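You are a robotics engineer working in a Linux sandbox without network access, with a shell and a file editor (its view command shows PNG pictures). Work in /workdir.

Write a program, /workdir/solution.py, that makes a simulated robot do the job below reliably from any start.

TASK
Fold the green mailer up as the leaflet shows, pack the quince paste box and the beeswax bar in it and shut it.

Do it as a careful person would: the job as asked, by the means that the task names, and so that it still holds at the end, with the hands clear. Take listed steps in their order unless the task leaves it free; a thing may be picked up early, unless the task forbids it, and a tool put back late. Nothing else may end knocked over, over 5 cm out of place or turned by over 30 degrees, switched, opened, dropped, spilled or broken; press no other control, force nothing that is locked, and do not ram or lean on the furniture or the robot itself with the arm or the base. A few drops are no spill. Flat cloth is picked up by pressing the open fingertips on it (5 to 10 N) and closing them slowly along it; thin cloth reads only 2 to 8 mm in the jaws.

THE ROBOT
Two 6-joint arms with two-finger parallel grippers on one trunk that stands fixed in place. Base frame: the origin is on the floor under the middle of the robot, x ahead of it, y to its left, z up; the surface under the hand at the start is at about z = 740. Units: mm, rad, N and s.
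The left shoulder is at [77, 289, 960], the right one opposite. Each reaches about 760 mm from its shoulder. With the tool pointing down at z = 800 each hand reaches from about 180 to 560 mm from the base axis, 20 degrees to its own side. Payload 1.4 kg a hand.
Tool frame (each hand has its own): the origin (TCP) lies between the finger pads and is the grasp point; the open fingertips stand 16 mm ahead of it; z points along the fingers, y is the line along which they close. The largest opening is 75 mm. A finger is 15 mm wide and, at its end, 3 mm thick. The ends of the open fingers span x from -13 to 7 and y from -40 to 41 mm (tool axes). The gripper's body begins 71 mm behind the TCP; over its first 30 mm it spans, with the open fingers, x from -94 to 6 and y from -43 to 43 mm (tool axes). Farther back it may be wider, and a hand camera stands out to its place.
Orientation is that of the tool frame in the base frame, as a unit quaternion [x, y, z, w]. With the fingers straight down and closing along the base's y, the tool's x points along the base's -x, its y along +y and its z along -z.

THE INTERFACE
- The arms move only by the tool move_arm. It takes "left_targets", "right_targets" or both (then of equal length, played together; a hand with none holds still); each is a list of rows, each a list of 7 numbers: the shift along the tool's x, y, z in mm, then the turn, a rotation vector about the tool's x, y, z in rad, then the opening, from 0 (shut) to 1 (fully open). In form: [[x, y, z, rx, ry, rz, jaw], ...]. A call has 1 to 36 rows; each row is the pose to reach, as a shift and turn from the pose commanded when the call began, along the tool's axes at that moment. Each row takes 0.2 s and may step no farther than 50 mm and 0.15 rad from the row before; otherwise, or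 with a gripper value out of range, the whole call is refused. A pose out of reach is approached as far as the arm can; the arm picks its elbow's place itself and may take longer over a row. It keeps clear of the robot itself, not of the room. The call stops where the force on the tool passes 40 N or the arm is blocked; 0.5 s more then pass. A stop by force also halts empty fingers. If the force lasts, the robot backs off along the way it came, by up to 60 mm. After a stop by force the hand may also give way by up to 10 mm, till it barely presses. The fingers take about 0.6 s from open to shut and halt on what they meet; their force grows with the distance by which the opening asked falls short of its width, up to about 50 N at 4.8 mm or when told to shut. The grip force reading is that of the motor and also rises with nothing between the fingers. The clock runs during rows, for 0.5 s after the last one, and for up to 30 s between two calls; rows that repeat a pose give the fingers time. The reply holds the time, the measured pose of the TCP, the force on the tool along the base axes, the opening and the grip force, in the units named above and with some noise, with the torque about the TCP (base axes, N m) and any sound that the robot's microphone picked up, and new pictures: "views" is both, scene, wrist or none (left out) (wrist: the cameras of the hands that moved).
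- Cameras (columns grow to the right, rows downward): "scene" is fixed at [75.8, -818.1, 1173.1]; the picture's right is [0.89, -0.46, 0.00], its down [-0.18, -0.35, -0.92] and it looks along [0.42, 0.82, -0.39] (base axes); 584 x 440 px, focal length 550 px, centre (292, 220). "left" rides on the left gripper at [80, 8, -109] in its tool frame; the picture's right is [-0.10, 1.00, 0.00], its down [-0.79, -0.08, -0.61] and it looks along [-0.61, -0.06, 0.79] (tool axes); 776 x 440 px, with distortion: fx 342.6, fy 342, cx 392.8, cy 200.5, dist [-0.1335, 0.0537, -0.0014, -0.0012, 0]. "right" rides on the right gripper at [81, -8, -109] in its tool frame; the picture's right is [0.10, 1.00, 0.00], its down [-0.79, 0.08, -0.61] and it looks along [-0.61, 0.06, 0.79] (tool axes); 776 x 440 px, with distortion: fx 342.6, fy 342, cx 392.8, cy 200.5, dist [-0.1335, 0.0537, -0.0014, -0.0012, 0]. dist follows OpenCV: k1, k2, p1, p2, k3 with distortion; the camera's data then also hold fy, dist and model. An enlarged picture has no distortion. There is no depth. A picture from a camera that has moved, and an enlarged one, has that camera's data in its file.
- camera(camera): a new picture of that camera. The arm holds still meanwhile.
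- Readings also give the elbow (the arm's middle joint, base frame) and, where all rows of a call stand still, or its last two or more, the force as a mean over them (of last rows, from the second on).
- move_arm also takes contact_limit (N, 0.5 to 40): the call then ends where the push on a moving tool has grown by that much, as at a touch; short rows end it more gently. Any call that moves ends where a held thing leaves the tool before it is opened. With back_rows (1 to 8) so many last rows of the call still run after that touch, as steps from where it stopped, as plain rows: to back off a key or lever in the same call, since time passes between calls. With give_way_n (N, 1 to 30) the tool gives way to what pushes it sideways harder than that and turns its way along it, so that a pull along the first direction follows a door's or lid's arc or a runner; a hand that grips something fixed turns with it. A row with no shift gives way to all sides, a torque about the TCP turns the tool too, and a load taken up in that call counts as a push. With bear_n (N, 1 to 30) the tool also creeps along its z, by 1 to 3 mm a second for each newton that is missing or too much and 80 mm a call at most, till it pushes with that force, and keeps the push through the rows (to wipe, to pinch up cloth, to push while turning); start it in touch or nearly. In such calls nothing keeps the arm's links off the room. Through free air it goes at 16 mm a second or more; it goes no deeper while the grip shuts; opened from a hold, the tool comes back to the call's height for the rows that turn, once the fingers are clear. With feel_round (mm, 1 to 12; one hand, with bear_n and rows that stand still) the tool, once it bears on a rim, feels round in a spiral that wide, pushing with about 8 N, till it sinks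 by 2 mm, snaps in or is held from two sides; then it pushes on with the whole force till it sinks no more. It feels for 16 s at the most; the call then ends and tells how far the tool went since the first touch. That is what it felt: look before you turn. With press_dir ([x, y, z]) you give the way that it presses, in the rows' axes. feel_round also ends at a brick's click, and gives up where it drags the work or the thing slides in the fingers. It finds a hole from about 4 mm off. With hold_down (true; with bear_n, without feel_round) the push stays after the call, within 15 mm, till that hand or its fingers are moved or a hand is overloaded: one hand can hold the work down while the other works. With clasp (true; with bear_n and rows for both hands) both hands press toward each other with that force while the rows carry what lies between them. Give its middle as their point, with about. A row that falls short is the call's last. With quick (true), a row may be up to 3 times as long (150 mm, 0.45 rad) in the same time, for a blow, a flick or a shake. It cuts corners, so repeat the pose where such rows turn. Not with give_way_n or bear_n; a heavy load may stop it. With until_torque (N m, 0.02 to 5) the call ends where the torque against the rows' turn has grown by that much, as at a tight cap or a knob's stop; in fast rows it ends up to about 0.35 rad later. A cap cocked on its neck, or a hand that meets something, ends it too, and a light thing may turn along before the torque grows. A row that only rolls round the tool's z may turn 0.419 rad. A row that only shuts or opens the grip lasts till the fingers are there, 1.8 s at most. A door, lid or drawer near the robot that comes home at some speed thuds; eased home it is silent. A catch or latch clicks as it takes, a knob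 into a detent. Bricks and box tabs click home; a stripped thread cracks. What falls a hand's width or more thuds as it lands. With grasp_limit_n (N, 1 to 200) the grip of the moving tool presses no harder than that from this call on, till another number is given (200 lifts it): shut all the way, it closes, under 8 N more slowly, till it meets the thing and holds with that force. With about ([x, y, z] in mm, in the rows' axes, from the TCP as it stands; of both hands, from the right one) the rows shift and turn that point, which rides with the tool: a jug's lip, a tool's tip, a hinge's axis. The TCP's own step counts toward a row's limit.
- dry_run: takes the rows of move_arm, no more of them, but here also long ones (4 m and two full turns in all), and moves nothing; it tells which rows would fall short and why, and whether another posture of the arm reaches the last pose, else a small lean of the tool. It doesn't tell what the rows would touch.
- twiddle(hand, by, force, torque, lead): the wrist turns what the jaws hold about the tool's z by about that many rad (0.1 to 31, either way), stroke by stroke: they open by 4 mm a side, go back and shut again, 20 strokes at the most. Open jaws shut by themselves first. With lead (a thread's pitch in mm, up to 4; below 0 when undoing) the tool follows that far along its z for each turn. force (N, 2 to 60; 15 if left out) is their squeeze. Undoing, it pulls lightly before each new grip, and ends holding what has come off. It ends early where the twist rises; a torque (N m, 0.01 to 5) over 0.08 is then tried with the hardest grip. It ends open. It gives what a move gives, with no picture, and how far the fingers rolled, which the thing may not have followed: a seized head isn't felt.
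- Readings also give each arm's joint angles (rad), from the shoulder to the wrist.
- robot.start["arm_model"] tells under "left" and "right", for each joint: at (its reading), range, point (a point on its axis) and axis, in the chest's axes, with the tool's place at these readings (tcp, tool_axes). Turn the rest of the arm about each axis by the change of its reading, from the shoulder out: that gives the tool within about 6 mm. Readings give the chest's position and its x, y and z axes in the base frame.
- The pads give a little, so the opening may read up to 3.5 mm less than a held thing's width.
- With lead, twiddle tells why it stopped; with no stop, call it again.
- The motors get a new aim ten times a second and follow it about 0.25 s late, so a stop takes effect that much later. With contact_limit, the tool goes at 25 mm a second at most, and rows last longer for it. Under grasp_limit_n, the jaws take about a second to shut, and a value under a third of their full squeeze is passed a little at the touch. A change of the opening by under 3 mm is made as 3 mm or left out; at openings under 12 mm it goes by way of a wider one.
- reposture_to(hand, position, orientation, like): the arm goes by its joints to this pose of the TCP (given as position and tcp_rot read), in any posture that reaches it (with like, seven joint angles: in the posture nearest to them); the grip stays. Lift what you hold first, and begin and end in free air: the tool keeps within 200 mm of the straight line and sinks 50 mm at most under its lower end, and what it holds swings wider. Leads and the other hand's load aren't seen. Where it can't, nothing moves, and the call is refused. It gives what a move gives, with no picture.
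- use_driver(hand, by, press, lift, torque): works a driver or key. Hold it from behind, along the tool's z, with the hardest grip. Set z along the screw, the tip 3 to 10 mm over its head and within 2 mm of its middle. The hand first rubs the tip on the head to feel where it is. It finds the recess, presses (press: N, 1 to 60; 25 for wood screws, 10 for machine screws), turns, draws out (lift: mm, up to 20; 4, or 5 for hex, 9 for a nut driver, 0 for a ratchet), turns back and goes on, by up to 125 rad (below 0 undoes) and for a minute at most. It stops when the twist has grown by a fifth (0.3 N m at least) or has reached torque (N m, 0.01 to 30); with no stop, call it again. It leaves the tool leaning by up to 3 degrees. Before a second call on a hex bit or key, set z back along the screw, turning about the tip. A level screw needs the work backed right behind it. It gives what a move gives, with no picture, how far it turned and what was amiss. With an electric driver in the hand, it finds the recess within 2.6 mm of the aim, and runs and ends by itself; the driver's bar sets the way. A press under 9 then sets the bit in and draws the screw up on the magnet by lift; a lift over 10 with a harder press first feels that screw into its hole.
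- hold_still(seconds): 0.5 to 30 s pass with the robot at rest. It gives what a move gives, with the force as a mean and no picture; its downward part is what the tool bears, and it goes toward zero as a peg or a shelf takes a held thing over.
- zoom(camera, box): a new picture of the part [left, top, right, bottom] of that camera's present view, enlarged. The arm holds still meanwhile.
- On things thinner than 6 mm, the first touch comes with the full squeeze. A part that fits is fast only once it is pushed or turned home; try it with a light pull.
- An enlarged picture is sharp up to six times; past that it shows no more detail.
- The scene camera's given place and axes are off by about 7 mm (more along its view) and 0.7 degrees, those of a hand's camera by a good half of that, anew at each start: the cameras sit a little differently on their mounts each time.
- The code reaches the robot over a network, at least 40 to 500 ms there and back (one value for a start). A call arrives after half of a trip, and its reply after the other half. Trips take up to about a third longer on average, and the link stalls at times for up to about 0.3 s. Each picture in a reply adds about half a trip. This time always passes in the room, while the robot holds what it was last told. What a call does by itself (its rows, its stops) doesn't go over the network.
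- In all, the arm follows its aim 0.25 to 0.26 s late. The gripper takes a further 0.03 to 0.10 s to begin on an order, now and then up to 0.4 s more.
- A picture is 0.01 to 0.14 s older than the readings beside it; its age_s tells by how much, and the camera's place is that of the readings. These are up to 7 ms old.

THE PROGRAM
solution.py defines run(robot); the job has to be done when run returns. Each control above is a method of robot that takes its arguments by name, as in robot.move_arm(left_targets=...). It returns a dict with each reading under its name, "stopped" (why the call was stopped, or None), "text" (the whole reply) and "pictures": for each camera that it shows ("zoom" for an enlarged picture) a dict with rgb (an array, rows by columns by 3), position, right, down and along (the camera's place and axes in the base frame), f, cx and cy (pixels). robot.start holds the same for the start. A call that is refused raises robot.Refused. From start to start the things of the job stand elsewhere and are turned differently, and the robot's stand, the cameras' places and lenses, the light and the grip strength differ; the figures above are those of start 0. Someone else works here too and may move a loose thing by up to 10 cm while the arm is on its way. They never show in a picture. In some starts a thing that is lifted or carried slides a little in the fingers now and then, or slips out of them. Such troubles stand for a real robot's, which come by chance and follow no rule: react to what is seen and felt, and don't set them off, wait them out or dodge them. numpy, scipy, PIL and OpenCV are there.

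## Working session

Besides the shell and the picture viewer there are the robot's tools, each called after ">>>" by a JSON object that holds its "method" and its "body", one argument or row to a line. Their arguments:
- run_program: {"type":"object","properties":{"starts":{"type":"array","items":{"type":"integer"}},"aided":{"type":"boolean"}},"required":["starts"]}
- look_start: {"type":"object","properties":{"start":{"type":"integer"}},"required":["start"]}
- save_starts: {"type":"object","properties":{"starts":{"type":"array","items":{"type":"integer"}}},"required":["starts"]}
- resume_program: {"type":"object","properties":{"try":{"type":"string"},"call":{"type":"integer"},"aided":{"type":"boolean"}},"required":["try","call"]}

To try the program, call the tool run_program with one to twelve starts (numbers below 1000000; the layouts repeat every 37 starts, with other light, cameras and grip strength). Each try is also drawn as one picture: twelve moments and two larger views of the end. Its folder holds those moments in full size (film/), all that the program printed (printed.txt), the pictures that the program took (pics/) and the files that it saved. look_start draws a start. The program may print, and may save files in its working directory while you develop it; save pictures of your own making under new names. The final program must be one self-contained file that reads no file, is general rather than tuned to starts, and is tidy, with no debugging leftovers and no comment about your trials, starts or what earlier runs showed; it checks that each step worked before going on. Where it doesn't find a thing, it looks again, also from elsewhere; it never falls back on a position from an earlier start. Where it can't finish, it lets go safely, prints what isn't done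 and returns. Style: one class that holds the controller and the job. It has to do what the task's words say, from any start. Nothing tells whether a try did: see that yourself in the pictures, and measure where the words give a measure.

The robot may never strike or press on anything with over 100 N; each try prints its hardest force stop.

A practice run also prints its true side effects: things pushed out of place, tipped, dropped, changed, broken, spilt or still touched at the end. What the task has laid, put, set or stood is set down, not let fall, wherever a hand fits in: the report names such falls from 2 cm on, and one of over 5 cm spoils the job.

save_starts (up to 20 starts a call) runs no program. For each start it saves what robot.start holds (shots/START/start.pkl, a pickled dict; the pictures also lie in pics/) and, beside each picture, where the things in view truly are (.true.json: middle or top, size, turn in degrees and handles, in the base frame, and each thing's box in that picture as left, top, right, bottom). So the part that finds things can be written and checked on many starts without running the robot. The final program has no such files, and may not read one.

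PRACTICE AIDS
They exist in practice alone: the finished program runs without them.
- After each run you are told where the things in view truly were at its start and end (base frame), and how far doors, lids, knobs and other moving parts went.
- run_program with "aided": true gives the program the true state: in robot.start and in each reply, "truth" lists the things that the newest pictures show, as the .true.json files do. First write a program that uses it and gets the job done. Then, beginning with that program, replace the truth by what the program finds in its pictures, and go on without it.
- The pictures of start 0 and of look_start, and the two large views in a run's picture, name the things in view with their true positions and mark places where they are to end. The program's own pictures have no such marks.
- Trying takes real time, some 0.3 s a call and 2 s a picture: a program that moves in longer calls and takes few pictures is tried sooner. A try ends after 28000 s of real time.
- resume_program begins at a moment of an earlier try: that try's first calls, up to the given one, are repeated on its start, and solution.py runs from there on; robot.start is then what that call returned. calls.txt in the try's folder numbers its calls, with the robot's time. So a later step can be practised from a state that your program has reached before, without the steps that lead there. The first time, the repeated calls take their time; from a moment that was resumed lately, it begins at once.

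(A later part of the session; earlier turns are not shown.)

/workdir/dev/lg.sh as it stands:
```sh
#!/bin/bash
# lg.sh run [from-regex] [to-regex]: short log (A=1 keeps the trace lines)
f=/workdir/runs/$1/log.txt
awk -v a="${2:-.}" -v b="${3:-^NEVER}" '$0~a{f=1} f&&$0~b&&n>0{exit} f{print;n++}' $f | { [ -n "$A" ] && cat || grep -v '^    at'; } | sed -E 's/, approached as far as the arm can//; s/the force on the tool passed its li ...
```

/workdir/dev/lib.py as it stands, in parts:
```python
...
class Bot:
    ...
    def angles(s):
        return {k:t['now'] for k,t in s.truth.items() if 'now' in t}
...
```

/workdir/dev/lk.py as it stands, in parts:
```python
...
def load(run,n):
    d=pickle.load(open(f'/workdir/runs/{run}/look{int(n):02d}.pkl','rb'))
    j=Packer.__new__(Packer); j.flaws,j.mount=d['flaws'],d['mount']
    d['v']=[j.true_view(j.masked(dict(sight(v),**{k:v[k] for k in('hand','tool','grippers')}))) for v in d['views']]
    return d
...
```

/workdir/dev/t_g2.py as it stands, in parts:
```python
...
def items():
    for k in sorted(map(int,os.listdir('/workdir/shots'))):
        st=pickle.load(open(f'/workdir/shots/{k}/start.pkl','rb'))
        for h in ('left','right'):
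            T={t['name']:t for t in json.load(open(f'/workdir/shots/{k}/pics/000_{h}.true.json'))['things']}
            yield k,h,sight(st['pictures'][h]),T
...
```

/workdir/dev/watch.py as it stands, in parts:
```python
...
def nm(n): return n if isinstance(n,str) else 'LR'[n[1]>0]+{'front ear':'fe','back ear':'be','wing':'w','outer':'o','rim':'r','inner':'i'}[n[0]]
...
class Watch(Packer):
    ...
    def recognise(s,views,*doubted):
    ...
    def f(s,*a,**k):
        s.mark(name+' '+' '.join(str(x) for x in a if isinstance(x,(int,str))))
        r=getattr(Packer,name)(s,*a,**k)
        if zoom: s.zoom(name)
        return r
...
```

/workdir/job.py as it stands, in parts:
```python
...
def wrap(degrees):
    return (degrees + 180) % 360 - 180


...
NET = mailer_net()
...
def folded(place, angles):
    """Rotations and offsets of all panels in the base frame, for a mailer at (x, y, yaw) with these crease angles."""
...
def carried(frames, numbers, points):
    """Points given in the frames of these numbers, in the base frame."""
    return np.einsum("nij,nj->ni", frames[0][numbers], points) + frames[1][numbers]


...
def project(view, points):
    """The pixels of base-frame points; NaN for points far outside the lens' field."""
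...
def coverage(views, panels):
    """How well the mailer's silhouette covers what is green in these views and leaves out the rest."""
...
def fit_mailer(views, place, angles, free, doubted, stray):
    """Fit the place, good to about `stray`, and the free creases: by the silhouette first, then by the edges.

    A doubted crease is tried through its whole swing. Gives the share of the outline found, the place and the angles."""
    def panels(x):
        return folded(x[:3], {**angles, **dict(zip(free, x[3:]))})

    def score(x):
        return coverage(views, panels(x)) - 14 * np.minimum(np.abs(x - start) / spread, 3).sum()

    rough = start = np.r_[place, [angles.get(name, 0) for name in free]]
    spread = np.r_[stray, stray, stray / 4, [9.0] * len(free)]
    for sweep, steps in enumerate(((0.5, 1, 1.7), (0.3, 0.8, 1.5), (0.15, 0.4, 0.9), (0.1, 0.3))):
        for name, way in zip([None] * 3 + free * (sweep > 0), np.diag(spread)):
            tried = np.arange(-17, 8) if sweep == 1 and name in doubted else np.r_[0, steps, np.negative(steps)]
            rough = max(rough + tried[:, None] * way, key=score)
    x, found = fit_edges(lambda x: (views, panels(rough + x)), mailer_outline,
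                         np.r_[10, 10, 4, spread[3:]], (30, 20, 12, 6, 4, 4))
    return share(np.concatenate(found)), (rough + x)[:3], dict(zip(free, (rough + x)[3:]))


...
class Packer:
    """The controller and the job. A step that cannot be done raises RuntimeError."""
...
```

>>> {"method": "run_program", "body": {
  "starts": [0,1,5,6,8,10,11,13],
  "aided": true
}}

```text
start 0: the program ran to its end; ended at 822 s after 579 calls; force stops 0; side effects: none; picture: runs/073_start0/film.png
truly, at the start (base frame, mm): green mailer middle [433.0, -103.0, 741.0], turned -14.0 degrees; quince paste box middle [486.0, 309.0, 749.0], turned 53.0 degrees; green mailer inside top [434.0, -99.0, 743.0], turned -14.0 degrees; beeswax bar middle [346.0, -350.0, 749.0], turned -18.0 degrees; green mailer left lid wing middle [371.0, 101.0, 741.0], turned to 0.0 degrees (shut 90.0, open 0.0); green mailer left back ear middle [338.0, 14.0, 741.0], turned to 0.0 degrees (shut 90.0, open 0.0); green mailer left front ear middle [293.0, -161.0, 741.0], turned to -0.0 degrees (shut 90.0, open 0.0); green mailer left outer wall middle [306.0, -71.0, 741.0], turned to -0.0 degrees (shut 90.0, open 0.0); green mailer lid middle [478.0, 73.0, 741.0], turned to -0.0 degrees (shut 90.0, open 0.0); green mailer left wall top middle [272.0, -62.0, 741.0], turned to 0.0 degrees (shut 90.0, open 0.0); green mailer left inner wall middle [237.0, -53.0, 741.0], turned to 0.0 degrees (shut 90.0, open 0.0); green mailer back wall middle [456.0, -14.0, 741.0], turned to -0.0 degrees (shut 90.0, open 0.0); green mailer front wall middle [411.0, -192.0, 741.0], turned to 0.0 degrees (shut 90.0, open 0.0); green mailer tuck flap middle [499.0, 156.0, 741.0], turned to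 -0.0 degrees (shut 90.0, open 0.0); green mailer right lid wing middle [586.0, 45.0, 741.0], turned to 0.0 degrees (shut 90.0, open 0.0); green mailer right front ear middle [528.0, -221.0, 741.0], turned to -0.0 degrees (shut 90.0, open 0.0)
truly, at the end (base frame, mm): green mailer middle [427.0, 4.0, 741.0], turned -88.0 degrees; green mailer right wall top middle [430.0, -91.0, 806.0], turned to 93.4 degrees (shut 90.0, open 0.0); green mailer left wall top middle [425.0, 99.0, 806.0], turned to 92.1 degrees (shut 90.0, open 0.0); green mailer right outer wall middle [430.0, -94.0, 774.0], turned to 89.6 degrees (shut 90.0, open 0.0); green mailer left outer wall middle [425.0, 103.0, 774.0], turned to 89.6 degrees (shut 90.0, open 0.0); green mailer right inner wall middle [430.0, -87.0, 774.0], turned to 85.9 degrees (shut 90.0, open 0.0); green mailer left inner wall middle [425.0, 96.0, 774.0], turned to 87.3 degrees (shut 90.0, open 0.0); green mailer right lid wing middle [431.0, -80.0, 780.0], turned to 95.3 degrees (shut 90.0, open 0.0); green mailer left lid wing middle [426.0, 89.0, 780.0], turned to 94.4 degrees (shut 90.0, open 0.0); green mailer front wall middle [368.0, 3.0, 774.0], turned to 89.4 degrees (shut 90.0, open 0.0); green mailer tuck flap middle [371.0, 3.0, 773.0], turned to 88.1 degrees (shut 90.0, open 0.0); green mailer lid middle [428.0, 4.0, 804.0], turned to 91.5 degrees (shut 90.0, open 0.0); green mailer back wall middle [486.0, 6.0, 774.0], turned to 90.8 degrees (shut 90.0, open 0.0)
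truly, parts that move: green mailer left lid wing turns from 90 (shut) to 0 (open) degrees: 0 at the start, -1.5 to 172 on the way, 94.4 at the end; green mailer left back ear turns from 90 (shut) to 0 (open) degrees: 0 at the start, -28.6 to 157.9 on the way, 89.5 at the end; green mailer left front ear turns from 90 (shut) to 0 (open) degrees: -0 at the start, -45.3 to 156.9 on the way, 89.5 at the end; green mailer left outer wall turns from 90 (shut) to 0 (open) degrees: -0 at the start, -0 to 90.5 on the way, 89.6 at the end; green mailer lid turns from 90 (shut) to 0 (open) degrees: -0 at the start, -34.4 to 91.5 on the way, 91.5 at the end; green mailer left wall top turns from 90 (shut) to 0 (open) degrees: 0 at the start, -1.2 to 98.9 on the way, 92.1 at the end; green mailer left inner wall turns from 90 (shut) to 0 (open) degrees: 0 at the start, -0.1 to 111.6 on the way, 87.3 at the end; green mailer back wall turns from 90 (shut) to 0 (open) degrees: -0 at the start, -0.1 to 148.3 on the way, 90.8 at the end

start 1: the program ran to its end; ended at 1047 s after 757 calls; force stops 0; side effects: none; picture: runs/073_start1/film.png
truly, at the start (base frame, mm): green mailer middle [279.0, 91.0, 741.0], turned -77.0 degrees; quince paste box middle [381.0, 347.0, 749.0], turned -132.0 degrees; green mailer inside top [283.0, 92.0, 743.0], turned -77.0 degrees; beeswax bar middle [475.0, -203.0, 749.0], turned 108.0 degrees; green mailer left back ear middle [340.0, 230.0, 741.0], turned to 0.0 degrees (shut 90.0, open 0.0); green mailer left wall top middle [242.0, 254.0, 741.0], turned to 0.0 degrees (shut 90.0, open 0.0); green mailer left outer wall middle [250.0, 219.0, 741.0], turned to -0.0 degrees (shut 90.0, open 0.0); green mailer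 left inner wall middle [235.0, 289.0, 741.0], turned to 0.0 degrees (shut 90.0, open 0.0); green mailer left lid wing middle [432.0, 240.0, 741.0], turned to 0.0 degrees (shut 90.0, open 0.0); green mailer left front ear middle [164.0, 190.0, 741.0], turned to -0.0 degrees (shut 90.0, open 0.0); green mailer back wall middle [368.0, 112.0, 741.0], turned to -0.0 degrees (shut 90.0, open 0.0); green mailer lid middle [456.0, 131.0, 741.0], turned to -0.0 degrees (shut 90.0, open 0.0); green mailer front wall middle [190.0, 71.0, 741.0], turned to 0.0 degrees (shut 90.0, open 0.0); green mailer tuck flap middle [540.0, 150.0, 741.0], turned to -0.0 degrees (shut 90.0, open 0.0); green mailer right back ear middle [394.0, -7.0, 741.0], turned to 0.0 degrees (shut 90.0, open 0.0); green mailer right outer wall middle [308.0, -36.0, 741.0], turned to -0.0 degrees (shut 90.0, open 0.0)
truly, at the end (base frame, mm): green mailer middle [419.0, 0.0, 741.0], turned -92.0 degrees; green mailer left wall top middle [422.0, 95.0, 806.0], turned to 92.9 degrees (shut 90.0, open 0.0); green mailer right wall top middle [416.0, -95.0, 806.0], turned to 93.6 degrees (shut 90.0, open 0.0); green mailer left outer wall middle [422.0, 98.0, 774.0], turned to 89.6 degrees (shut 90.0, open 0.0); green mailer left inner wall middle [422.0, 91.0, 774.0], turned to 86.5 degrees (shut 90.0, open 0.0); green mailer right outer wall middle [415.0, -99.0, 774.0], turned to 89.6 degrees (shut 90.0, open 0.0); green mailer left lid wing middle [423.0, 85.0, 780.0], turned to 94.6 degrees (shut 90.0, open 0.0); green mailer right inner wall middle [416.0, -91.0, 774.0], turned to 85.7 degrees (shut 90.0, open 0.0); green mailer right lid wing middle [417.0, -85.0, 780.0], turned to 95.3 degrees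 (shut 90.0, open 0.0); green mailer front wall middle [360.0, 2.0, 774.0], turned to 89.4 degrees (shut 90.0, open 0.0); green mailer lid middle [420.0, 0.0, 804.0], turned to 91.5 degrees (shut 90.0, open 0.0); green mailer tuck flap middle [363.0, 2.0, 773.0], turned to 88.1 degrees (shut 90.0, open 0.0); green mailer back wall middle [477.0, -2.0, 774.0], turned to 90.8 degrees (shut 90.0, open 0.0); leaflet middle [706.0, 74.0, 873.0], turned -88.0 degrees
truly, parts that move: green mailer left back ear turns from 90 (shut) to 0 (open) degrees: 0 at the start, -27.4 to 156.7 on the way, 89.5 at the end; green mailer left wall top turns from 90 (shut) to 0 (open) degrees: 0 at the start, -0.6 to 98.5 on the way, 92.9 at the end; green mailer left outer wall turns from 90 (shut) to 0 (open) degrees: -0 at the start, -0 to 90.5 on the way, 89.6 at the end; green mailer left inner wall turns from 90 (shut) to 0 (open) degrees: 0 at the start, -0.1 to 108.6 on the way, 86.5 at the end; green mailer left lid wing turns from 90 (shut) to 0 (open) degrees: 0 at the start, -1.5 to 172 on the way, 94.6 at the end; green mailer left front ear turns from 90 (shut) to 0 (open) degrees: -0 at the start, -36.2 to 151.9 on the way, 89.5 at the end; green mailer back wall turns from 90 (shut) to 0 (open) degrees: -0 at the start, -0.1 to 147.4 on the way, 90.8 at the end; green mailer lid turns from 90 (shut) to 0 (open) degrees: -0 at the start, -33 to 91.5 on the way, 91.5 at the end

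start 5: the program ran to its end; ended at 964 s after 623 calls; force stops 1, the hardest at 40 N; side effects: none; picture: runs/073_start5/film.png
truly, at the start (base frame, mm): green mailer middle [440.0, -136.0, 741.0], turned -93.0 degrees; quince paste box middle [580.0, 202.0, 749.0], turned -148.0 degrees; green mailer inside top [444.0, -136.0, 743.0], turned -93.0 degrees; beeswax bar middle [573.0, -419.0, 749.0], turned 103.0 degrees; green mailer right inner wall middle [429.0, -338.0, 741.0], turned to 0.0 degrees (shut 90.0, open 0.0); green mailer right wall top middle [431.0, -303.0, 741.0], turned to 0.0 degrees (shut 90.0, open 0.0); green mailer right front ear middle [343.0, -252.0, 741.0], turned to -0.0 degrees (shut 90.0, open 0.0); green mailer right outer wall middle [433.0, -267.0, 741.0], turned to -0.0 degrees (shut 90.0, open 0.0); green mailer left inner wall middle [451.0, 66.0, 741.0], turned to 0.0 degrees (shut 90.0, open 0.0)
truly, at the end (base frame, mm): green mailer middle [445.0, 11.0, 741.0], turned -87.0 degrees; quince paste box middle [444.0, 42.0, 752.0], turned -176.0 degrees; green mailer inside top [449.0, 11.0, 743.0], turned -87.0 degrees; beeswax bar middle [455.0, -19.0, 752.0], turned -175.0 degrees; green mailer left wall top middle [440.0, 106.0, 806.0], turned to 92.5 degrees (shut 90.0, open 0.0); green mailer left lid wing middle [505.0, 125.0, 864.0], turned to -0.3 degrees (shut 90.0, open 0.0); green mailer left outer wall middle [440.0, 109.0, 774.0], turned to 89.6 degrees (shut 90.0, open 0.0); green mailer left inner wall middle [440.0, 102.0, 774.0], turned to 86.8 degrees (shut 90.0, open 0.0); green mailer right wall top middle [449.0, -84.0, 806.0], turned to 92.8 degrees (shut 90.0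, open 0.0); green mailer left back ear middle [473.0, 107.0, 773.0], turned to 89.5 degrees (shut 90.0, open 0.0); green mailer right lid wing middle [516.0, -97.0, 864.0], turned to -1.0 degrees (shut 90.0, open 0.0); green mailer right outer wall middle [449.0, -88.0, 774.0], turned to 89.6 degrees (shut 90.0, open 0.0); green mailer right inner wall middle [449.0, -81.0, 774.0], turned to 86.6 degrees (shut 90.0, open 0.0); green mailer right back ear middle [482.0, -83.0, 773.0], turned to 89.5 degrees (shut 90.0, open 0.0); green mailer front wall middle [385.0, 8.0, 774.0], turned to 89.7 degrees (shut 90.0, open 0.0); green mailer tuck flap middle [491.0, 13.0, 936.0], turned to 63.2 degrees (shut 90.0, open 0.0)
truly, parts that move: green mailer right inner wall turns from 90 (shut) to 0 (open) degrees: 0 at the start, -0.2 to 108.3 on the way, 86.6 at the end; green mailer right wall top turns from 90 (shut) to 0 (open) degrees: 0 at the start, -0.2 to 99 on the way, 92.8 at the end; green mailer right front ear turns from 90 (shut) to 0 (open) degrees: -0 at the start, -48 to 157.8 on the way, 89.5 at the end; green mailer right outer wall turns from 90 (shut) to 0 (open) degrees: -0 at the start, -0 to 90.5 on the way, 89.6 at the end; green mailer left inner wall turns from 90 (shut) to 0 (open) degrees: 0 at the start, 0 to 112.2 on the way, 86.8 at the end; green mailer front wall turns from 90 (shut) to 0 (open) degrees: 0 at the start, 0 to 153.3 on the way, 89.7 at the end; green mailer left front ear turns from 90 (shut) to 0 (open) degrees: -0 at the start, -48 to 154.6 on the way, 89.5 at the end; green mailer left wall top turns from 90 (shut) to 0 (open) degrees: 0 at the start, 0 to 98.3 on the way, 92.5 at the end

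start 6: the program ran to its end; ended at 990 s after 630 calls; force stops 1, the hardest at 40 N; side effects: none; picture: runs/073_start6/film.png
truly, at the start (base frame, mm): green mailer middle [305.0, 28.0, 741.0], turned -68.0 degrees; quince paste box middle [508.0, 252.0, 749.0], turned 176.0 degrees; green mailer inside top [309.0, 30.0, 743.0], turned -68.0 degrees; beeswax bar middle [328.0, -264.0, 749.0], turned 132.0 degrees; green mailer left inner wall middle [228.0, 215.0, 741.0], turned to 0.0 degrees (shut 90.0, open 0.0); green mailer left wall top middle [242.0, 183.0, 741.0], turned to 0.0 degrees (shut 90.0, open 0.0); green mailer left back ear middle [342.0, 175.0, 741.0], turned to 0.0 degrees (shut 90.0, open 0.0); green mailer left outer wall middle [255.0, 150.0, 741.0], turned to -0.0 degrees (shut 90.0, open 0.0); green mailer left lid wing middle [431.0, 201.0, 741.0], turned to 0.0 degrees (shut 90.0, open 0.0); green mailer right inner wall middle [382.0, -158.0, 741.0], turned to 0.0 degrees (shut 90.0, open 0.0); green mailer right front ear middle [268.0, -118.0, 741.0], turned to -0.0 degrees (shut 90.0, open 0.0); green mailer right wall top middle [369.0, -126.0, 741.0], turned to 0.0 degrees (shut 90.0, open 0.0); green mailer left front ear middle [176.0, 106.0, 741.0], turned to -0.0 degrees (shut 90.0, open 0.0); green mailer right outer wall middle [355.0, -93.0, 741.0], turned to -0.0 degrees (shut 90.0, open 0.0)
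truly, at the end (base frame, mm): green mailer middle [401.0, 5.0, 741.0], turned -89.0 degrees; green mailer left wall top middle [400.0, 100.0, 806.0], turned to 93.4 degrees (shut 90.0, open 0.0); green mailer left outer wall middle [400.0, 103.0, 774.0], turned to 89.6 degrees (shut 90.0, open 0.0); green mailer right wall top middle [401.0, -91.0, 806.0], turned to 93.7 degrees (shut 90.0, open 0.0); green mailer left inner wall middle [400.0, 96.0, 774.0], turned to 86.0 degrees (shut 90.0, open 0.0); green mailer left lid wing middle [401.0, 89.0, 780.0], turned to 95.1 degrees (shut 90.0, open 0.0); green mailer right outer wall middle [401.0, -94.0, 774.0], turned to 89.6 degrees (shut 90.0, open 0.0); green mailer right inner wall middle [401.0, -87.0, 774.0], turned to 85.6 degrees (shut 90.0, open 0.0); green mailer right lid wing middle [402.0, -80.0, 780.0], turned to 96.1 degrees (shut 90.0, open 0.0); green mailer lid middle [401.0, 5.0, 804.0], turned to 91.5 degrees (shut 90.0, open 0.0); green mailer front wall middle [341.0, 4.0, 774.0], turned to 89.4 degrees (shut 90.0, open 0.0); green mailer tuck flap middle [344.0, 4.0, 773.0], turned to 88.1 degrees (shut 90.0, open 0.0); green mailer back wall middle [459.0, 5.0, 774.0], turned to 90.8 degrees (shut 90.0, open 0.0)
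truly, parts that move: green mailer left inner wall turns from 90 (shut) to 0 (open) degrees: 0 at the start, -0.1 to 111.7 on the way, 86 at the end; green mailer left wall top turns from 90 (shut) to 0 (open) degrees: 0 at the start, -1.3 to 99.1 on the way, 93.4 at the end; green mailer left back ear turns from 90 (shut) to 0 (open) degrees: 0 at the start, -28 to 155.4 on the way, 89.5 at the end; green mailer left outer wall turns from 90 (shut) to 0 (open) degrees: -0 at the start, -0 to 90.5 on the way, 89.6 at the end; green mailer left lid wing turns from 90 (shut) to 0 (open) degrees: 0 at the start, -1.5 to 172 on the way, 95.1 at the end; green mailer right inner wall turns from 90 (shut) to 0 (open) degrees: 0 at the start, -0.1 to 111.3 on the way, 85.6 at the end; green mailer right front ear turns from 90 (shut) to 0 (open) degrees: -0 at the start, -41.8 to 157.6 on the way, 89.5 at the end; green mailer right wall top turns from 90 (shut) to 0 (open) degrees: 0 at the start, 0 to 99.1 on the way, 93.7 at the end

start 8: the program ran to its end; ended at 868 s after 620 calls; force stops 2, the hardest at 40 N; side effects: none; picture: runs/073_start8/film.png
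truly, at the start (base frame, mm): green mailer middle [438.0, 55.0, 741.0], turned -114.0 degrees; quince paste box middle [488.0, 378.0, 749.0], turned 94.0 degrees; green mailer inside top [442.0, 53.0, 743.0], turned -114.0 degrees; beeswax bar middle [529.0, -341.0, 749.0], turned 67.0 degrees; green mailer front wall middle [354.0, 91.0, 741.0], turned to 0.0 degrees (shut 90.0, open 0.0); green mailer left front ear middle [404.0, 202.0, 741.0], turned to -0.0 degrees (shut 90.0, open 0.0); green mailer right front ear middle [307.0, -20.0, 741.0], turned to -0.0 degrees (shut 90.0, open 0.0); green mailer left outer wall middle [490.0, 175.0, 741.0], turned to -0.0 degrees (shut 90.0, open 0.0); green mailer left wall top middle [505.0, 207.0, 741.0], turned to 0.0 degrees (shut 90.0, open 0.0); green mailer left inner wall middle [519.0, 240.0, 741.0], turned to 0.0 degrees (shut 90.0, open 0.0); green mailer right outer wall middle [385.0, -65.0, 741.0], turned to -0.0 degrees (shut 90.0, open 0.0); green mailer back wall middle [522.0, 18.0, 741.0], turned to -0.0 degrees (shut 90.0, open 0.0); green mailer right wall top middle [371.0, -98.0, 741.0], turned to 0.0 degrees (shut 90.0, open 0.0); green mailer left back ear middle [569.0, 129.0, 741.0], turned to 0.0 degrees (shut 90.0, open 0.0); green mailer right inner wall middle [357.0, -131.0, 741.0], turned to 0.0 degrees (shut 90.0, open 0.0); green mailer right back ear middle [472.0, -93.0, 741.0], turned to 0.0 degrees (shut 90.0, open 0.0)
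truly, at the end (base frame, mm): green mailer middle [412.0, -11.0, 741.0], turned -93.0 degrees; green mailer right wall top middle [406.0, -106.0, 806.0], turned to 93.2 degrees (shut 90.0, open 0.0); green mailer left wall top middle [417.0, 84.0, 806.0], turned to 92.6 degrees (shut 90.0, open 0.0); green mailer right outer wall middle [406.0, -109.0, 774.0], turned to 89.6 degrees (shut 90.0, open 0.0); green mailer right inner wall middle [407.0, -102.0, 774.0], turned to 86.1 degrees (shut 90.0, open 0.0); green mailer left outer wall middle [418.0, 87.0, 774.0], turned to 89.6 degrees (shut 90.0, open 0.0); green mailer right lid wing middle [408.0, -96.0, 780.0], turned to 95.0 degrees (shut 90.0, open 0.0); green mailer left inner wall middle [417.0, 80.0, 774.0], turned to 86.7 degrees (shut 90.0, open 0.0); green mailer left lid wing middle [418.0, 74.0, 780.0], turned to 94.5 degrees (shut 90.0, open 0.0); green mailer lid middle [413.0, -11.0, 804.0], turned to 91.5 degrees (shut 90.0, open 0.0); green mailer front wall middle [353.0, -7.0, 774.0], turned to 89.4 degrees (shut 90.0, open 0.0); green mailer tuck flap middle [356.0, -8.0, 773.0], turned to 88.1 degrees (shut 90.0, open 0.0); green mailer back wall middle [470.0, -14.0, 774.0], turned to 90.8 degrees (shut 90.0, open 0.0)
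truly, parts that move: green mailer front wall turns from 90 (shut) to 0 (open) degrees: 0 at the start, 0 to 150.1 on the way, 89.4 at the end; green mailer left front ear turns from 90 (shut) to 0 (open) degrees: -0 at the start, -35.5 to 155.3 on the way, 89.5 at the end; green mailer right front ear turns from 90 (shut) to 0 (open) degrees: -0 at the start, -35.5 to 155.6 on the way, 89.5 at the end; green mailer left outer wall turns from 90 (shut) to 0 (open) degrees: -0 at the start, -0 to 90.5 on the way, 89.6 at the end; green mailer left wall top turns from 90 (shut) to 0 (open) degrees: 0 at the start, 0 to 97.8 on the way, 92.6 at the end; green mailer left inner wall turns from 90 (shut) to 0 (open) degrees: 0 at the start, 0 to 112.5 on the way, 86.7 at the end; green mailer right outer wall turns from 90 (shut) to 0 (open) degrees: -0 at the start, -0 to 90.5 on the way, 89.6 at the end; green mailer back wall turns from 90 (shut) to 0 (open) degrees: -0 at the start, -0.1 to 148.6 on the way, 90.8 at the end

start 10: the program ran to its end; ended at 954 s after 649 calls; force stops 0; side effects: none; picture: runs/073_start10/film.png
truly, at the start (base frame, mm): green mailer middle [445.0, -118.0, 741.0], turned 31.0 degrees; quince paste box middle [608.0, 191.0, 749.0], turned 109.0 degrees; green mailer inside top [443.0, -114.0, 743.0], turned 31.0 degrees; beeswax bar middle [526.0, -414.0, 749.0], turned -122.0 degrees; green mailer left outer wall middle [333.0, -185.0, 741.0], turned to -0.0 degrees (shut 90.0, open 0.0); green mailer tuck flap middle [307.0, 112.0, 741.0], turned to -0.0 degrees (shut 90.0, open 0.0); green mailer left wall top middle [302.0, -204.0, 741.0], turned to -0.0 degrees (shut 90.0, open 0.0); green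 mailer lid middle [352.0, 38.0, 741.0], turned to -0.0 degrees (shut 90.0, open 0.0); green mailer left inner wall middle [272.0, -222.0, 741.0], turned to -0.0 degrees (shut 90.0, open 0.0); green mailer left front ear middle [388.0, -257.0, 741.0], turned to -0.0 degrees (shut 90.0, open 0.0); green mailer left back ear middle [295.0, -103.0, 741.0], turned to 0.0 degrees (shut 90.0, open 0.0); green mailer left lid wing middle [256.0, -19.0, 741.0], turned to 0.0 degrees (shut 90.0, open 0.0); green mailer right lid wing middle [447.0, 96.0, 741.0], turned to 0.0 degrees (shut 90.0, open 0.0); green mailer back wall middle [398.0, -39.0, 741.0], turned to -0.0 degrees (shut 90.0, open 0.0); green mailer front wall middle [492.0, -196.0, 741.0], turned to 0.0 degrees (shut 90.0, open 0.0); green mailer right back ear middle [503.0, 22.0, 741.0], turned to 0.0 degrees (shut 90.0, open 0.0)
truly, at the end (base frame, mm): green mailer middle [430.0, -8.0, 741.0], turned -87.0 degrees; green mailer right wall top middle [436.0, -103.0, 806.0], turned to 93.1 degrees (shut 90.0, open 0.0); green mailer left wall top middle [424.0, 87.0, 806.0], turned to 91.9 degrees (shut 90.0, open 0.0); green mailer right outer wall middle [436.0, -107.0, 774.0], turned to 89.6 degrees (shut 90.0, open 0.0); green mailer right inner wall middle [435.0, -100.0, 774.0], turned to 86.2 degrees (shut 90.0, open 0.0); green mailer left outer wall middle [424.0, 90.0, 774.0], turned to 89.6 degrees (shut 90.0, open 0.0); green mailer right lid wing middle [436.0, -93.0, 780.0], turned to 95.4 degrees (shut 90.0, open 0.0); green mailer left inner wall middle [424.0, 83.0, 774.0], turned to 87.5 degrees (shut 90.0, open 0.0); green mailer left lid wing middle [426.0, 78.0, 780.0], turned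 to 92.3 degrees (shut 90.0, open 0.0); green mailer front wall middle [371.0, -12.0, 774.0], turned to 89.4 degrees (shut 90.0, open 0.0); green mailer tuck flap middle [374.0, -12.0, 773.0], turned to 88.1 degrees (shut 90.0, open 0.0); green mailer lid middle [431.0, -8.0, 804.0], turned to 91.5 degrees (shut 90.0, open 0.0); green mailer back wall middle [488.0, -5.0, 774.0], turned to 90.8 degrees (shut 90.0, open 0.0)
truly, parts that move: green mailer left outer wall turns from 90 (shut) to 0 (open) degrees: -0 at the start, -0 to 90.5 on the way, 89.6 at the end; green mailer tuck flap turns from 90 (shut) to 0 (open) degrees: -0 at the start, -1.3 to 122.6 on the way, 88.1 at the end; green mailer left wall top turns from 90 (shut) to 0 (open) degrees: -0 at the start, -0.5 to 98.8 on the way, 91.9 at the end; green mailer lid turns from 90 (shut) to 0 (open) degrees: -0 at the start, -36.6 to 91.5 on the way, 91.5 at the end; green mailer left inner wall turns from 90 (shut) to 0 (open) degrees: -0 at the start, -0.2 to 112.3 on the way, 87.5 at the end; green mailer left front ear turns from 90 (shut) to 0 (open) degrees: -0 at the start, -41.3 to 156 on the way, 89.5 at the end; green mailer left back ear turns from 90 (shut) to 0 (open) degrees: 0 at the start, -33.1 to 160.7 on the way, 89.5 at the end; green mailer left lid wing turns from 90 (shut) to 0 (open) degrees: 0 at the start, -1.5 to 172 on the way, 92.3 at the end

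start 11: the program ran to its end; ended at 1022 s after 722 calls; force stops 1, the hardest at 40 N; side effects: none; picture: runs/073_start11/film.png
truly, at the start (base frame, mm): green mailer middle [324.0, -78.0, 741.0], turned -68.0 degrees; quince paste box middle [320.0, 281.0, 749.0], turned -91.0 degrees; green mailer inside top [327.0, -77.0, 743.0], turned -68.0 degrees; beeswax bar middle [283.0, -449.0, 749.0], turned 76.0 degrees; green mailer right front ear middle [285.0, -224.0, 741.0], turned to -0.0 degrees (shut 90.0, open 0.0); green mailer left outer wall middle [275.0, 43.0, 741.0], turned to -0.0 degrees (shut 90.0, open 0.0); green mailer left wall top middle [261.0, 77.0, 741.0], turned to 0.0 degrees (shut 90.0, open 0.0); green mailer right wall top middle [386.0, -233.0, 741.0], turned to 0.0 degrees (shut 90.0, open 0.0); green mailer right outer wall middle [373.0, -200.0, 741.0], turned to -0.0 degrees (shut 90.0, open 0.0); green mailer right inner wall middle [399.0, -266.0, 741.0], turned to 0.0 degrees (shut 90.0, open 0.0); green mailer left inner wall middle [248.0, 109.0, 741.0], turned to 0.0 degrees (shut 90.0, open 0.0); green mailer left front ear middle [195.0, 1.0, 741.0], turned to -0.0 degrees (shut 90.0, open 0.0); green mailer left back ear middle [362.0, 68.0, 741.0], turned to 0.0 degrees (shut 90.0, open 0.0); green mailer front wall middle [239.0, -112.0, 741.0], turned to 0.0 degrees (shut 90.0, open 0.0); green mailer back wall middle [409.0, -44.0, 741.0], turned to -0.0 degrees (shut 90.0, open 0.0); green mailer right back ear middle [453.0, -157.0, 741.0], turned to 0.0 degrees (shut 90.0, open 0.0)
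truly, at the end (base frame, mm): green mailer middle [406.0, 8.0, 741.0], turned -90.0 degrees; green mailer left wall top middle [407.0, 104.0, 806.0], turned to 92.3 degrees (shut 90.0, open 0.0); green mailer left outer wall middle [407.0, 107.0, 774.0], turned to 89.6 degrees (shut 90.0, open 0.0); green mailer right wall top middle [406.0, -87.0, 806.0], turned to 93.1 degrees (shut 90.0, open 0.0); green mailer left inner wall middle [407.0, 100.0, 774.0], turned to 87.0 degrees (shut 90.0, open 0.0); green mailer left lid wing middle [408.0, 94.0, 780.0], turned to 93.1 degrees (shut 90.0, open 0.0); green mailer right outer wall middle [406.0, -90.0, 774.0], turned to 89.6 degrees (shut 90.0, open 0.0); green mailer right inner wall middle [406.0, -83.0, 774.0], turned to 86.3 degrees (shut 90.0, open 0.0); green mailer right lid wing middle [407.0, -76.0, 780.0], turned to 95.3 degrees (shut 90.0, open 0.0); green mailer lid middle [407.0, 8.0, 804.0], turned to 91.5 degrees (shut 90.0, open 0.0); green mailer front wall middle [347.0, 8.0, 774.0], turned to 89.5 degrees (shut 90.0, open 0.0); green mailer tuck flap middle [350.0, 8.0, 773.0], turned to 88.1 degrees (shut 90.0, open 0.0); green mailer back wall middle [465.0, 8.0, 774.0], turned to 90.8 degrees (shut 90.0, open 0.0); notebook middle [740.0, 420.0, 746.0], turned -96.0 degrees; leaflet middle [721.0, -96.0, 873.0], turned -98.0 degrees
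truly, parts that move: green mailer right front ear turns from 90 (shut) to 0 (open) degrees: -0 at the start, -50.9 to 158.9 on the way, 89.5 at the end; green mailer left outer wall turns from 90 (shut) to 0 (open) degrees: -0 at the start, -0 to 90.5 on the way, 89.6 at the end; green mailer left wall top turns from 90 (shut) to 0 (open) degrees: 0 at the start, -0.8 to 94 on the way, 92.3 at the end; green mailer right wall top turns from 90 (shut) to 0 (open) degrees: 0 at the start, -0.1 to 99 on the way, 93.1 at the end; green mailer right outer wall turns from 90 (shut) to 0 (open) degrees: -0 at the start, -0 to 90.5 on the way, 89.6 at the end; green mailer right inner wall turns from 90 (shut) to 0 (open) degrees: 0 at the start, -0.1 to 111.1 on the way, 86.3 at the end; green mailer left inner wall turns from 90 (shut) to 0 (open) degrees: 0 at the start, -0.1 to 112 on the way, 87 at the end; green mailer left front ear turns from 90 (shut) to 0 (open) degrees: -0 at the start, -50.9 to 156.5 on the way, 89.5 at the end

start 13: the program ran to its end; ended at 979 s after 589 calls; force stops 1, the hardest at 40 N; side effects: none; picture: runs/073_start13/film.png
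truly, at the start (base frame, mm): green mailer middle [444.0, 84.0, 741.0], turned -56.0 degrees; quince paste box middle [458.0, 395.0, 749.0], turned -163.0 degrees; green mailer inside top [448.0, 86.0, 743.0], turned -56.0 degrees; beeswax bar middle [530.0, -339.0, 749.0], turned -37.0 degrees; green mailer left wall top middle [351.0, 222.0, 741.0], turned to 0.0 degrees (shut 90.0, open 0.0); green mailer left outer wall middle [371.0, 193.0, 741.0], turned to -0.0 degrees (shut 90.0, open 0.0); green mailer left inner wall middle [331.0, 252.0, 741.0], turned to 0.0 degrees (shut 90.0, open 0.0); green mailer left front ear middle [302.0, 134.0, 741.0], turned to -0.0 degrees (shut 90.0, open 0.0); green mailer left back ear middle [451.0, 235.0, 741.0], turned to 0.0 degrees (shut 90.0, open 0.0); green mailer front wall middle [368.0, 33.0, 741.0], turned to 0.0 degrees (shut 90.0, open 0.0); green mailer back wall middle [520.0, 135.0, 741.0], turned to -0.0 degrees (shut 90.0, open 0.0); green mailer left lid wing middle [533.0, 278.0, 741.0], turned to 0.0 degrees (shut 90.0, open 0.0); green mailer lid middle [595.0, 185.0, 741.0], turned to -0.0 degrees (shut 90.0, open 0.0); green mailer right front ear middle [437.0, -67.0, 741.0], turned to -0.0 degrees (shut 90.0, open 0.0); green mailer right outer wall middle [517.0, -25.0, 741.0], turned to -0.0 degrees (shut 90.0, open 0.0); green mailer right back ear middle [587.0, 34.0, 741.0], turned to 0.0 degrees (shut 90.0, open 0.0)
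truly, at the end (base frame, mm): green mailer middle [436.0, 0.0, 741.0], turned -89.0 degrees; green mailer right wall top middle [437.0, -95.0, 806.0], turned to 93.0 degrees (shut 90.0, open 0.0); green mailer left wall top middle [435.0, 95.0, 806.0], turned to 92.1 degrees (shut 90.0, open 0.0); green mailer right outer wall middle [437.0, -98.0, 774.0], turned to 89.6 degrees (shut 90.0, open 0.0); green mailer left outer wall middle [435.0, 99.0, 774.0], turned to 89.6 degrees (shut 90.0, open 0.0); green mailer right inner wall middle [437.0, -91.0, 774.0], turned to 86.4 degrees (shut 90.0, open 0.0); green mailer right lid wing middle [438.0, -84.0, 780.0], turned to 95.6 degrees (shut 90.0, open 0.0); green mailer left inner wall middle [435.0, 92.0, 774.0], turned to 87.3 degrees (shut 90.0, open 0.0); green mailer left lid wing middle [436.0, 85.0, 780.0], turned to 94.5 degrees (shut 90.0, open 0.0); green mailer front wall middle [377.0, 0.0, 774.0], turned to 89.4 degrees (shut 90.0, open 0.0); green mailer tuck flap middle [380.0, 0.0, 773.0], turned to 88.1 degrees (shut 90.0, open 0.0); green mailer lid middle [437.0, 0.0, 804.0], turned to 91.5 degrees (shut 90.0, open 0.0); green mailer back wall middle [495.0, 1.0, 774.0], turned to 90.8 degrees (shut 90.0, open 0.0)
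truly, parts that move: green mailer left wall top turns from 90 (shut) to 0 (open) degrees: 0 at the start, -0.5 to 99.1 on the way, 92.1 at the end; green mailer left outer wall turns from 90 (shut) to 0 (open) degrees: -0 at the start, -0 to 90.4 on the way, 89.6 at the end; green mailer left inner wall turns from 90 (shut) to 0 (open) degrees: 0 at the start, -0.1 to 111.1 on the way, 87.3 at the end; green mailer left front ear turns from 90 (shut) to 0 (open) degrees: -0 at the start, -34.2 to 158.2 on the way, 89.5 at the end; green mailer left back ear turns from 90 (shut) to 0 (open) degrees: 0 at the start, -36.8 to 158.4 on the way, 89.5 at the end; green mailer front wall turns from 90 (shut) to 0 (open) degrees: 0 at the start, 0 to 149.8 on the way, 89.4 at the end; green mailer back wall turns from 90 (shut) to 0 (open) degrees: -0 at the start, -0 to 150.2 on the way, 90.8 at the end; green mailer left lid wing turns from 90 (shut) to 0 (open) degrees: 0 at the start, -1.7 to 172 on the way, 94.5 at the end
```

```bash
cd /workdir; cp job.py dev/job_073.py; W=210 dev/lg.sh 073_start5 "crease_tuck" | head -34
```

```text
==== crease_tuck  call 486 t753
  look34 l+r [0.64,0.64] [425,3,-88] err [4,2,2] lid=-4(-4) tuck=-1(-1) | 
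  crease_tuck r [58,66,150] lag [1,1,-4] F [1,1,1] open 2.0
  crease_tuck r [55,31,143] lag [4,0,-2] F [3,0,8] open 2.0
  look35 l [0.64,0.64] [435,1,-88] err [8,-3,0] lid=22(27) | lid=27
==== bend_tuck  call 499 t774
  !! 514 796.6 ['right hand out of reach: row 7 (row 7: joint 4 at its end (1 is at the shoulder); short by 8.0 mm and 0.0 rad)']
  look36 l+r [0.7,0.74] [441,3,-86] err [3,1,1] lid=-5(-5) tuck=-72(55) | lid=-5 tuck=55
  crease_tuck r [58,65,144] lag [1,0,-3] F [0,-5,2] open 2.0
  crease_tuck r [57,30,140] lag [4,0,-2] F [2,-2,8] open 2.0
  look37 l [0.72] [448,0,-87] err [5,-4,-1] lid=19(23) | lid=23
==== bend_tuck  call 527 t819
  !! 542 840.1 ['right hand out of reach: row 6 (row 6: joint 4 at its end (1 is at the shoulder); short by 18.0 mm and 0.0 rad)']
  look38 l+r [0.66,0.66] [449,2,-85] err [4,1,2] lid=-6(-5) tuck=-29(60) | lid=-5 tuck=60
==== swing_home  call 546 t845
  look39 l+r [0.72] [446,-1,-86] err [1,-3,1] lid=-6(-5) | 
  pinch_front l [-22,-60,41] lag [-1,0,2] F [3,2,2] open 2.3
  look40 l+r [0.6,0.6] [426,3,-89] err [3,0,1] lid=-5(-4) | 
  crease_tuck r [58,64,146] lag [1,0,-3] F [0,-2,1] open 2.0
  crease_tuck r [54,31,141] lag [5,0,-2] F [2,-3,9] open 2.0
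  look41 l [0.73] [434,3,-89] err [5,-2,0] lid=20(23) | lid=23
==== bend_tuck  call 574 t888
  look42 l+r [0.61,0.61] [436,6,-87] err [3,0,2] lid=-5(-5) tuck=-29(62) | lid=-5 tuck=62
  crease_tuck r [60,65,143] lag [0,2,-2] F [0,-4,0] open 2.0
  crease_tuck r [56,31,139] lag [2,0,-2] F [2,-3,8] open 2.0
  look43 l [0.73] [442,5,-87] err [5,-3,0] lid=19(23) | lid=23
==== bend_tuck  call 602 t932
  !! 617 953.4 ['right hand out of reach: row 7 (row 7: joint 4 at its end (1 is at the shoulder); short by 18.0 mm and 0.0 rad)']
  !! 621 958.9 ['right hand out of reach: row 1 (row 1: joint 4 at its end (1 is at the shoulder); short by 11.0 mm and 0.017 rad)']
Stopped,as the tuck flap does not take a crease. Not done: crease the tuck flap,fold the wings,shut the lid.
  #623 end off [2,-4,0] lid=-5
```

```bash
cd /workdir; python3 dev/lk.py 073_start5 36 38; grep -n "calib" -A1 runs/073_start5/log.txt | cut -c1-400
```

```text
2:calib [0.61, 0.78] {'left': array([-5.3,  0.1,  7.2,  0. , -0.1,  0.1]), 'right': array([-0.3,  6. , -1.9, -0.2,  0. ,  0.1])} {'left': array([-0.3,  0.7, -1.9,  2.2, -1.3, -2.9,  0. , -0.8,  2.3, -1.6, -2.5]), 'right': array([ 0.3,  1.4, -0.8, -0.1,  1.5, -5.4,  0.3, -2. , -2.8,  1.4,  0.7])} [ 438.2 -138.9  -93.1]
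3-gauge (np.float64(-0.06477425293689976), array([-1.7, -2.4, -1. ]))
--
30:calib [0.83, 0.76] {'left': array([-5.1,  0. ,  7.2,  0. , -0.1,  0. ]), 'right': array([-0.3,  5.9, -2.7, -0.2,  0. ,  0.1])} {'left': array([-0.4,  0.6, -1.5,  2.1, -1.2, -3.3,  0.4, -0.9,  1.8,  0.1,  1.9]), 'right': array([ 0.8,  0.7,  0.1, -0.8,  1.3, -5. , -0. , -1.5, -2.2, -0.3,  3.9])} [ 414.7   -0.3 -174.9]
31-gauge (np.float64(0.12119381304725607), array([-5.3, -2.2, -2. ]))
```

View /workdir/pics/m.png

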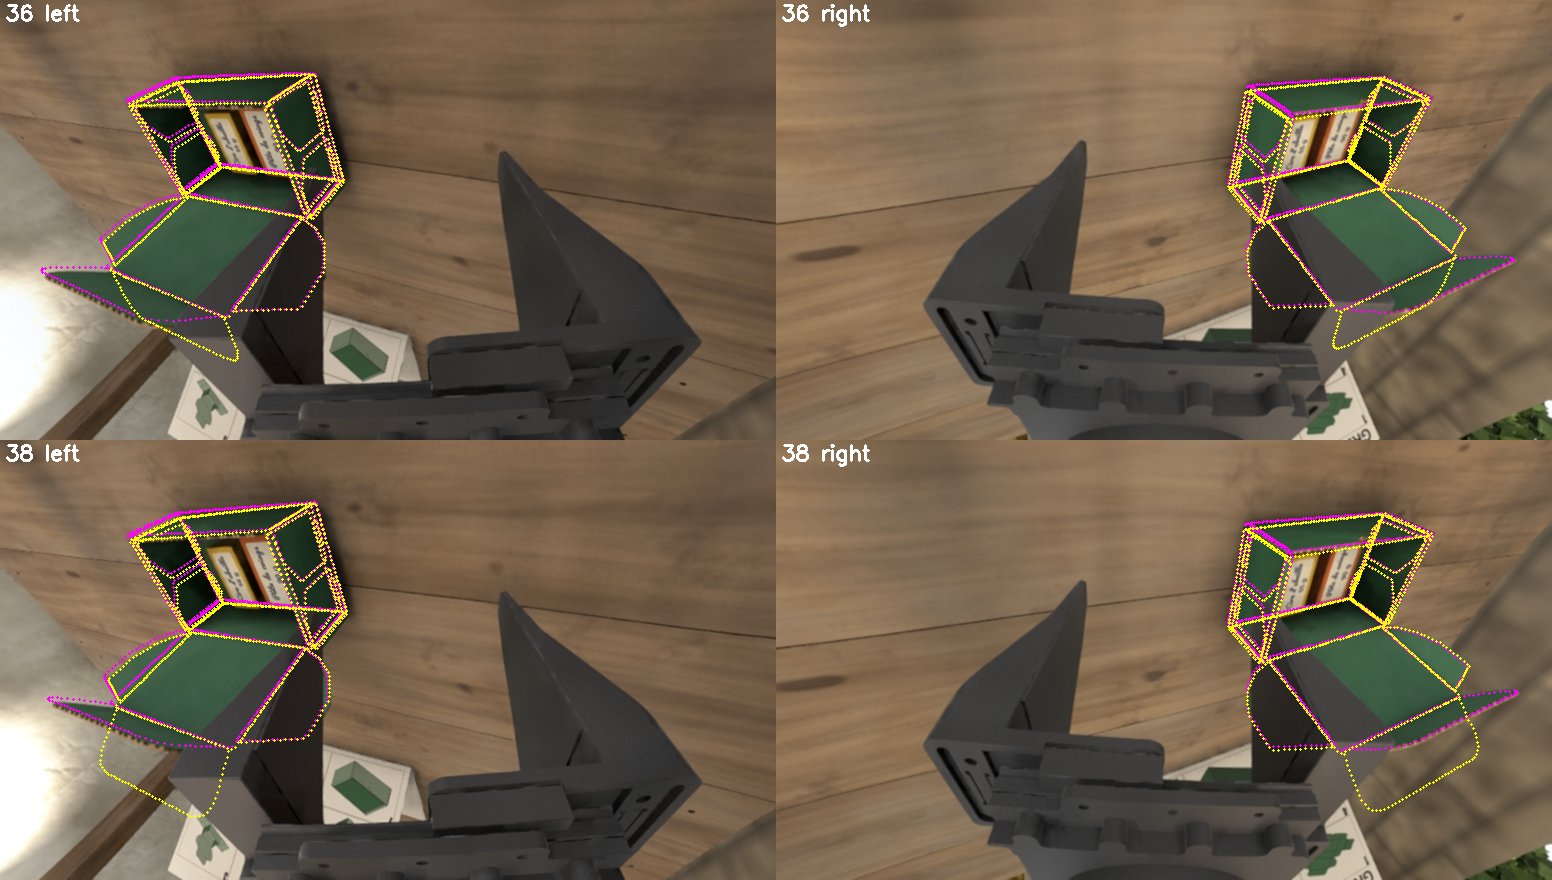

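```bash
cd /workdir/dev; cat > t_r5.py <<'E'
from lk import *
d=load('073_start5',36); out=[]
for v in d['v']:
    g=np.nan_to_num(v['green'],nan=0.25); im=np.dstack([v['wood']*0.5,g,np.isnan(v['green'])*0.5]); out.append(np.uint8(im*255))
    r=v['excess']/(cv2.GaussianBlur(v['rgb'][...,1].astype('f'),(0,0),0.7)+8)
    P=folded(d['truth'],d['angles'])
    for name,pt in (('tuck',(0,270,0)),('tuck',(60 if v['hand']=='left' else -60,270,0)),('lid',(0,180,0)),('front',(0,-90,0)),('back',(0,100,0))):
        x,y=np.int32(project(v,carried(P,[list(NET).index(name)],np.array([pt],float)))[0]); print(v['hand'],name,v['rgb'][y-2:y+3,x-2:x+3].mean((0,1)).round(),round(float(r[y-2:y+3,x-2:x+3].mean()),2),end=' | ')
    print('wood',v['rgb'][50:80,400:450].mean((0,1)).round(),r[50:80,400:450].mean().round(2),'finger',v['rgb'][350:360,400:420].mean((0,1)).round())
Image.fromarray(np.hstack(out)).resize((1164,330)).save('/workdir/pics/m.png')
print([(t,round(coverage(d['v'],folded(d['after'][0],{**d['after'][1],'tuck':t})))) for t in (-72,-29,0,27,45,54,63,72)])
E
python3 t_r5.py
```

```text
left tuck [53. 76. 57.] 0.27 | left tuck [56. 76. 57.] 0.23 | left lid [57. 89. 65.] 0.31 | left front [37. 56. 39.] 0.3 | left back [40. 60. 42.] 0.29 | wood [119.  94.  69.] -0.13 finger [136. 125. 110.]
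right tuck [55. 82. 60.] 0.28 | right tuck [60. 89. 66.] 0.28 | right lid [64. 99. 70.] 0.31 | right front [44. 69. 45.] 0.32 | right back [50. 75. 52.] 0.29 | wood [157. 130.  99.] -0.09 finger [66. 64. 62.]
[(-72, 2522), (-29, 2222), (0, 2040), (27, 2192), (45, 2469), (54, 2641), (63, 2532), (72, 2384)]
```

View /workdir/pics/m.png

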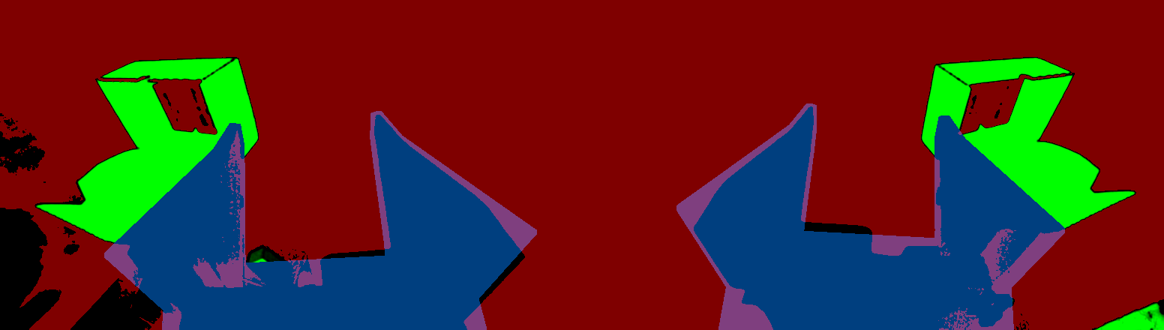

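```bash
cd /workdir/dev; cat > t_all.py <<'E'
"""t_all.py tag [runs-glob]: rerun the tracker on all saved looks"""
from lk import *
import glob,os,multiprocessing as mp,time
from watch import nm
cv2.setNumThreads(1)
def one(f):
    run,n=f.split('/')[-2],int(f[-6:-4]); d=load(run,n)
    if 'truth' not in d: return None
    j=Packer.__new__(Packer); j.place,j.angles=d['before'][0],dict(d['before'][1]); j.put=lambda p:setattr(j,'place',np.array(p))
    j.loose=('lid',) if j.angles.get(('outer',1))==90 and j.angles.get('front')==90 else ('front','back','lid')
    import job; fits=[]; f0=job.fit_mailer; job.fit_mailer=lambda *a: fits.append(f0(*a)) or fits[-1]
    t=time.time(); ok=j.recognise(d['v'],*d['doubted']); job.fit_mailer=f0
    e=j.place-d['truth']; e[2]=wrap(e[2])
    return dict(run=run,n=n,tag=d['tag'],ok=ok,score=max(f[0] for f in fits),e=e,t=time.time()-t,a={nm(k):(j.angles.get(k,0),d['angles'].get(k,0)) for k in fits[0][2]})
if __name__=='__main__':
    fs=sorted(f for g in sys.argv[2:] for f in glob.glob(f'/workdir/runs/{g}/look*.pkl'))
    R=[r for r in mp.Pool(2).map(one,fs) if r]; pickle.dump(R,open(f'/tmp/all_{sys.argv[1]}.pkl','wb'))
    print(len(R),'looks; time',round(np.mean([r['t'] for r in R]),2),'score pct',np.percentile([r['score'] for r in R],[1,5,25,50]).round(2),'place err pct',np.percentile([np.linalg.norm(r['e'][:2]) for r in R],[50,90,99]).round(1))
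    for r in R:
        bad={k:(round(a),round(b)) for k,(a,b) in r['a'].items() if abs(a-b)>18 and not(k=='tuck' and b>85)}
        if bad or not r['ok'] or np.linalg.norm(r['e'][:2])>11 or abs(r['e'][2])>4: print(r['run'][-7:],r['n'],r['tag'],round(r['score'],2),np.int32(r['e']),bad)
E
OMP_NUM_THREADS=1 timeout 570 python3 t_all.py old '073_*'
```

```text
377 looks; time 0.97 score pct [0.6 0.7 0.8 0.8] place err pct [1.9 4.  7.2]
_start1 28 pinch_front 0.47 [0 0 0] {}
_start5 36 crease_tuck 0.74 [3 0 1] {'tuck': (-72, 55)}
_start5 38 crease_tuck 0.66 [3 0 1] {'tuck': (-29, 60)}
_start5 42 crease_tuck 0.61 [3 0 1] {'tuck': (-29, 62)}
_start6 7 fold_front 0.93 [0 0 0] {'Rfe': (-33, -13), 'Lfe': (-35, -13)}
_start8 33 crease_tuck 0.79 [1 2 0] {'tuck': (-82, 55)}
```

```bash
cd /workdir; python3 - <<'E'
s=open('job.py').read()
a='''            tried = np.arange(-17, 8) if sweep == 1 and name in doubted else np.r_[0, steps, np.negative(steps)]
'''
assert a in s
s=s.replace(a,'''            tried = np.r_[0, steps, np.negative(steps)]
            if name in doubted and sweep < 3:
                tried = np.r_[tried, np.arange(-4, 18) - rough @ way / (way @ way)]
''')
open('job.py','w').write(s)
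E
cd dev; OMP_NUM_THREADS=1 timeout 575 python3 t_all.py new '073_*'
```

```text
377 looks; time 1.09 score pct [0.6 0.7 0.8 0.8] place err pct [1.9 4.  7.2]
_start1 28 pinch_front 0.47 [0 0 0] {}
_start6 7 fold_front 0.93 [0 0 0] {'Rfe': (-33, -13), 'Lfe': (-35, -13)}
```

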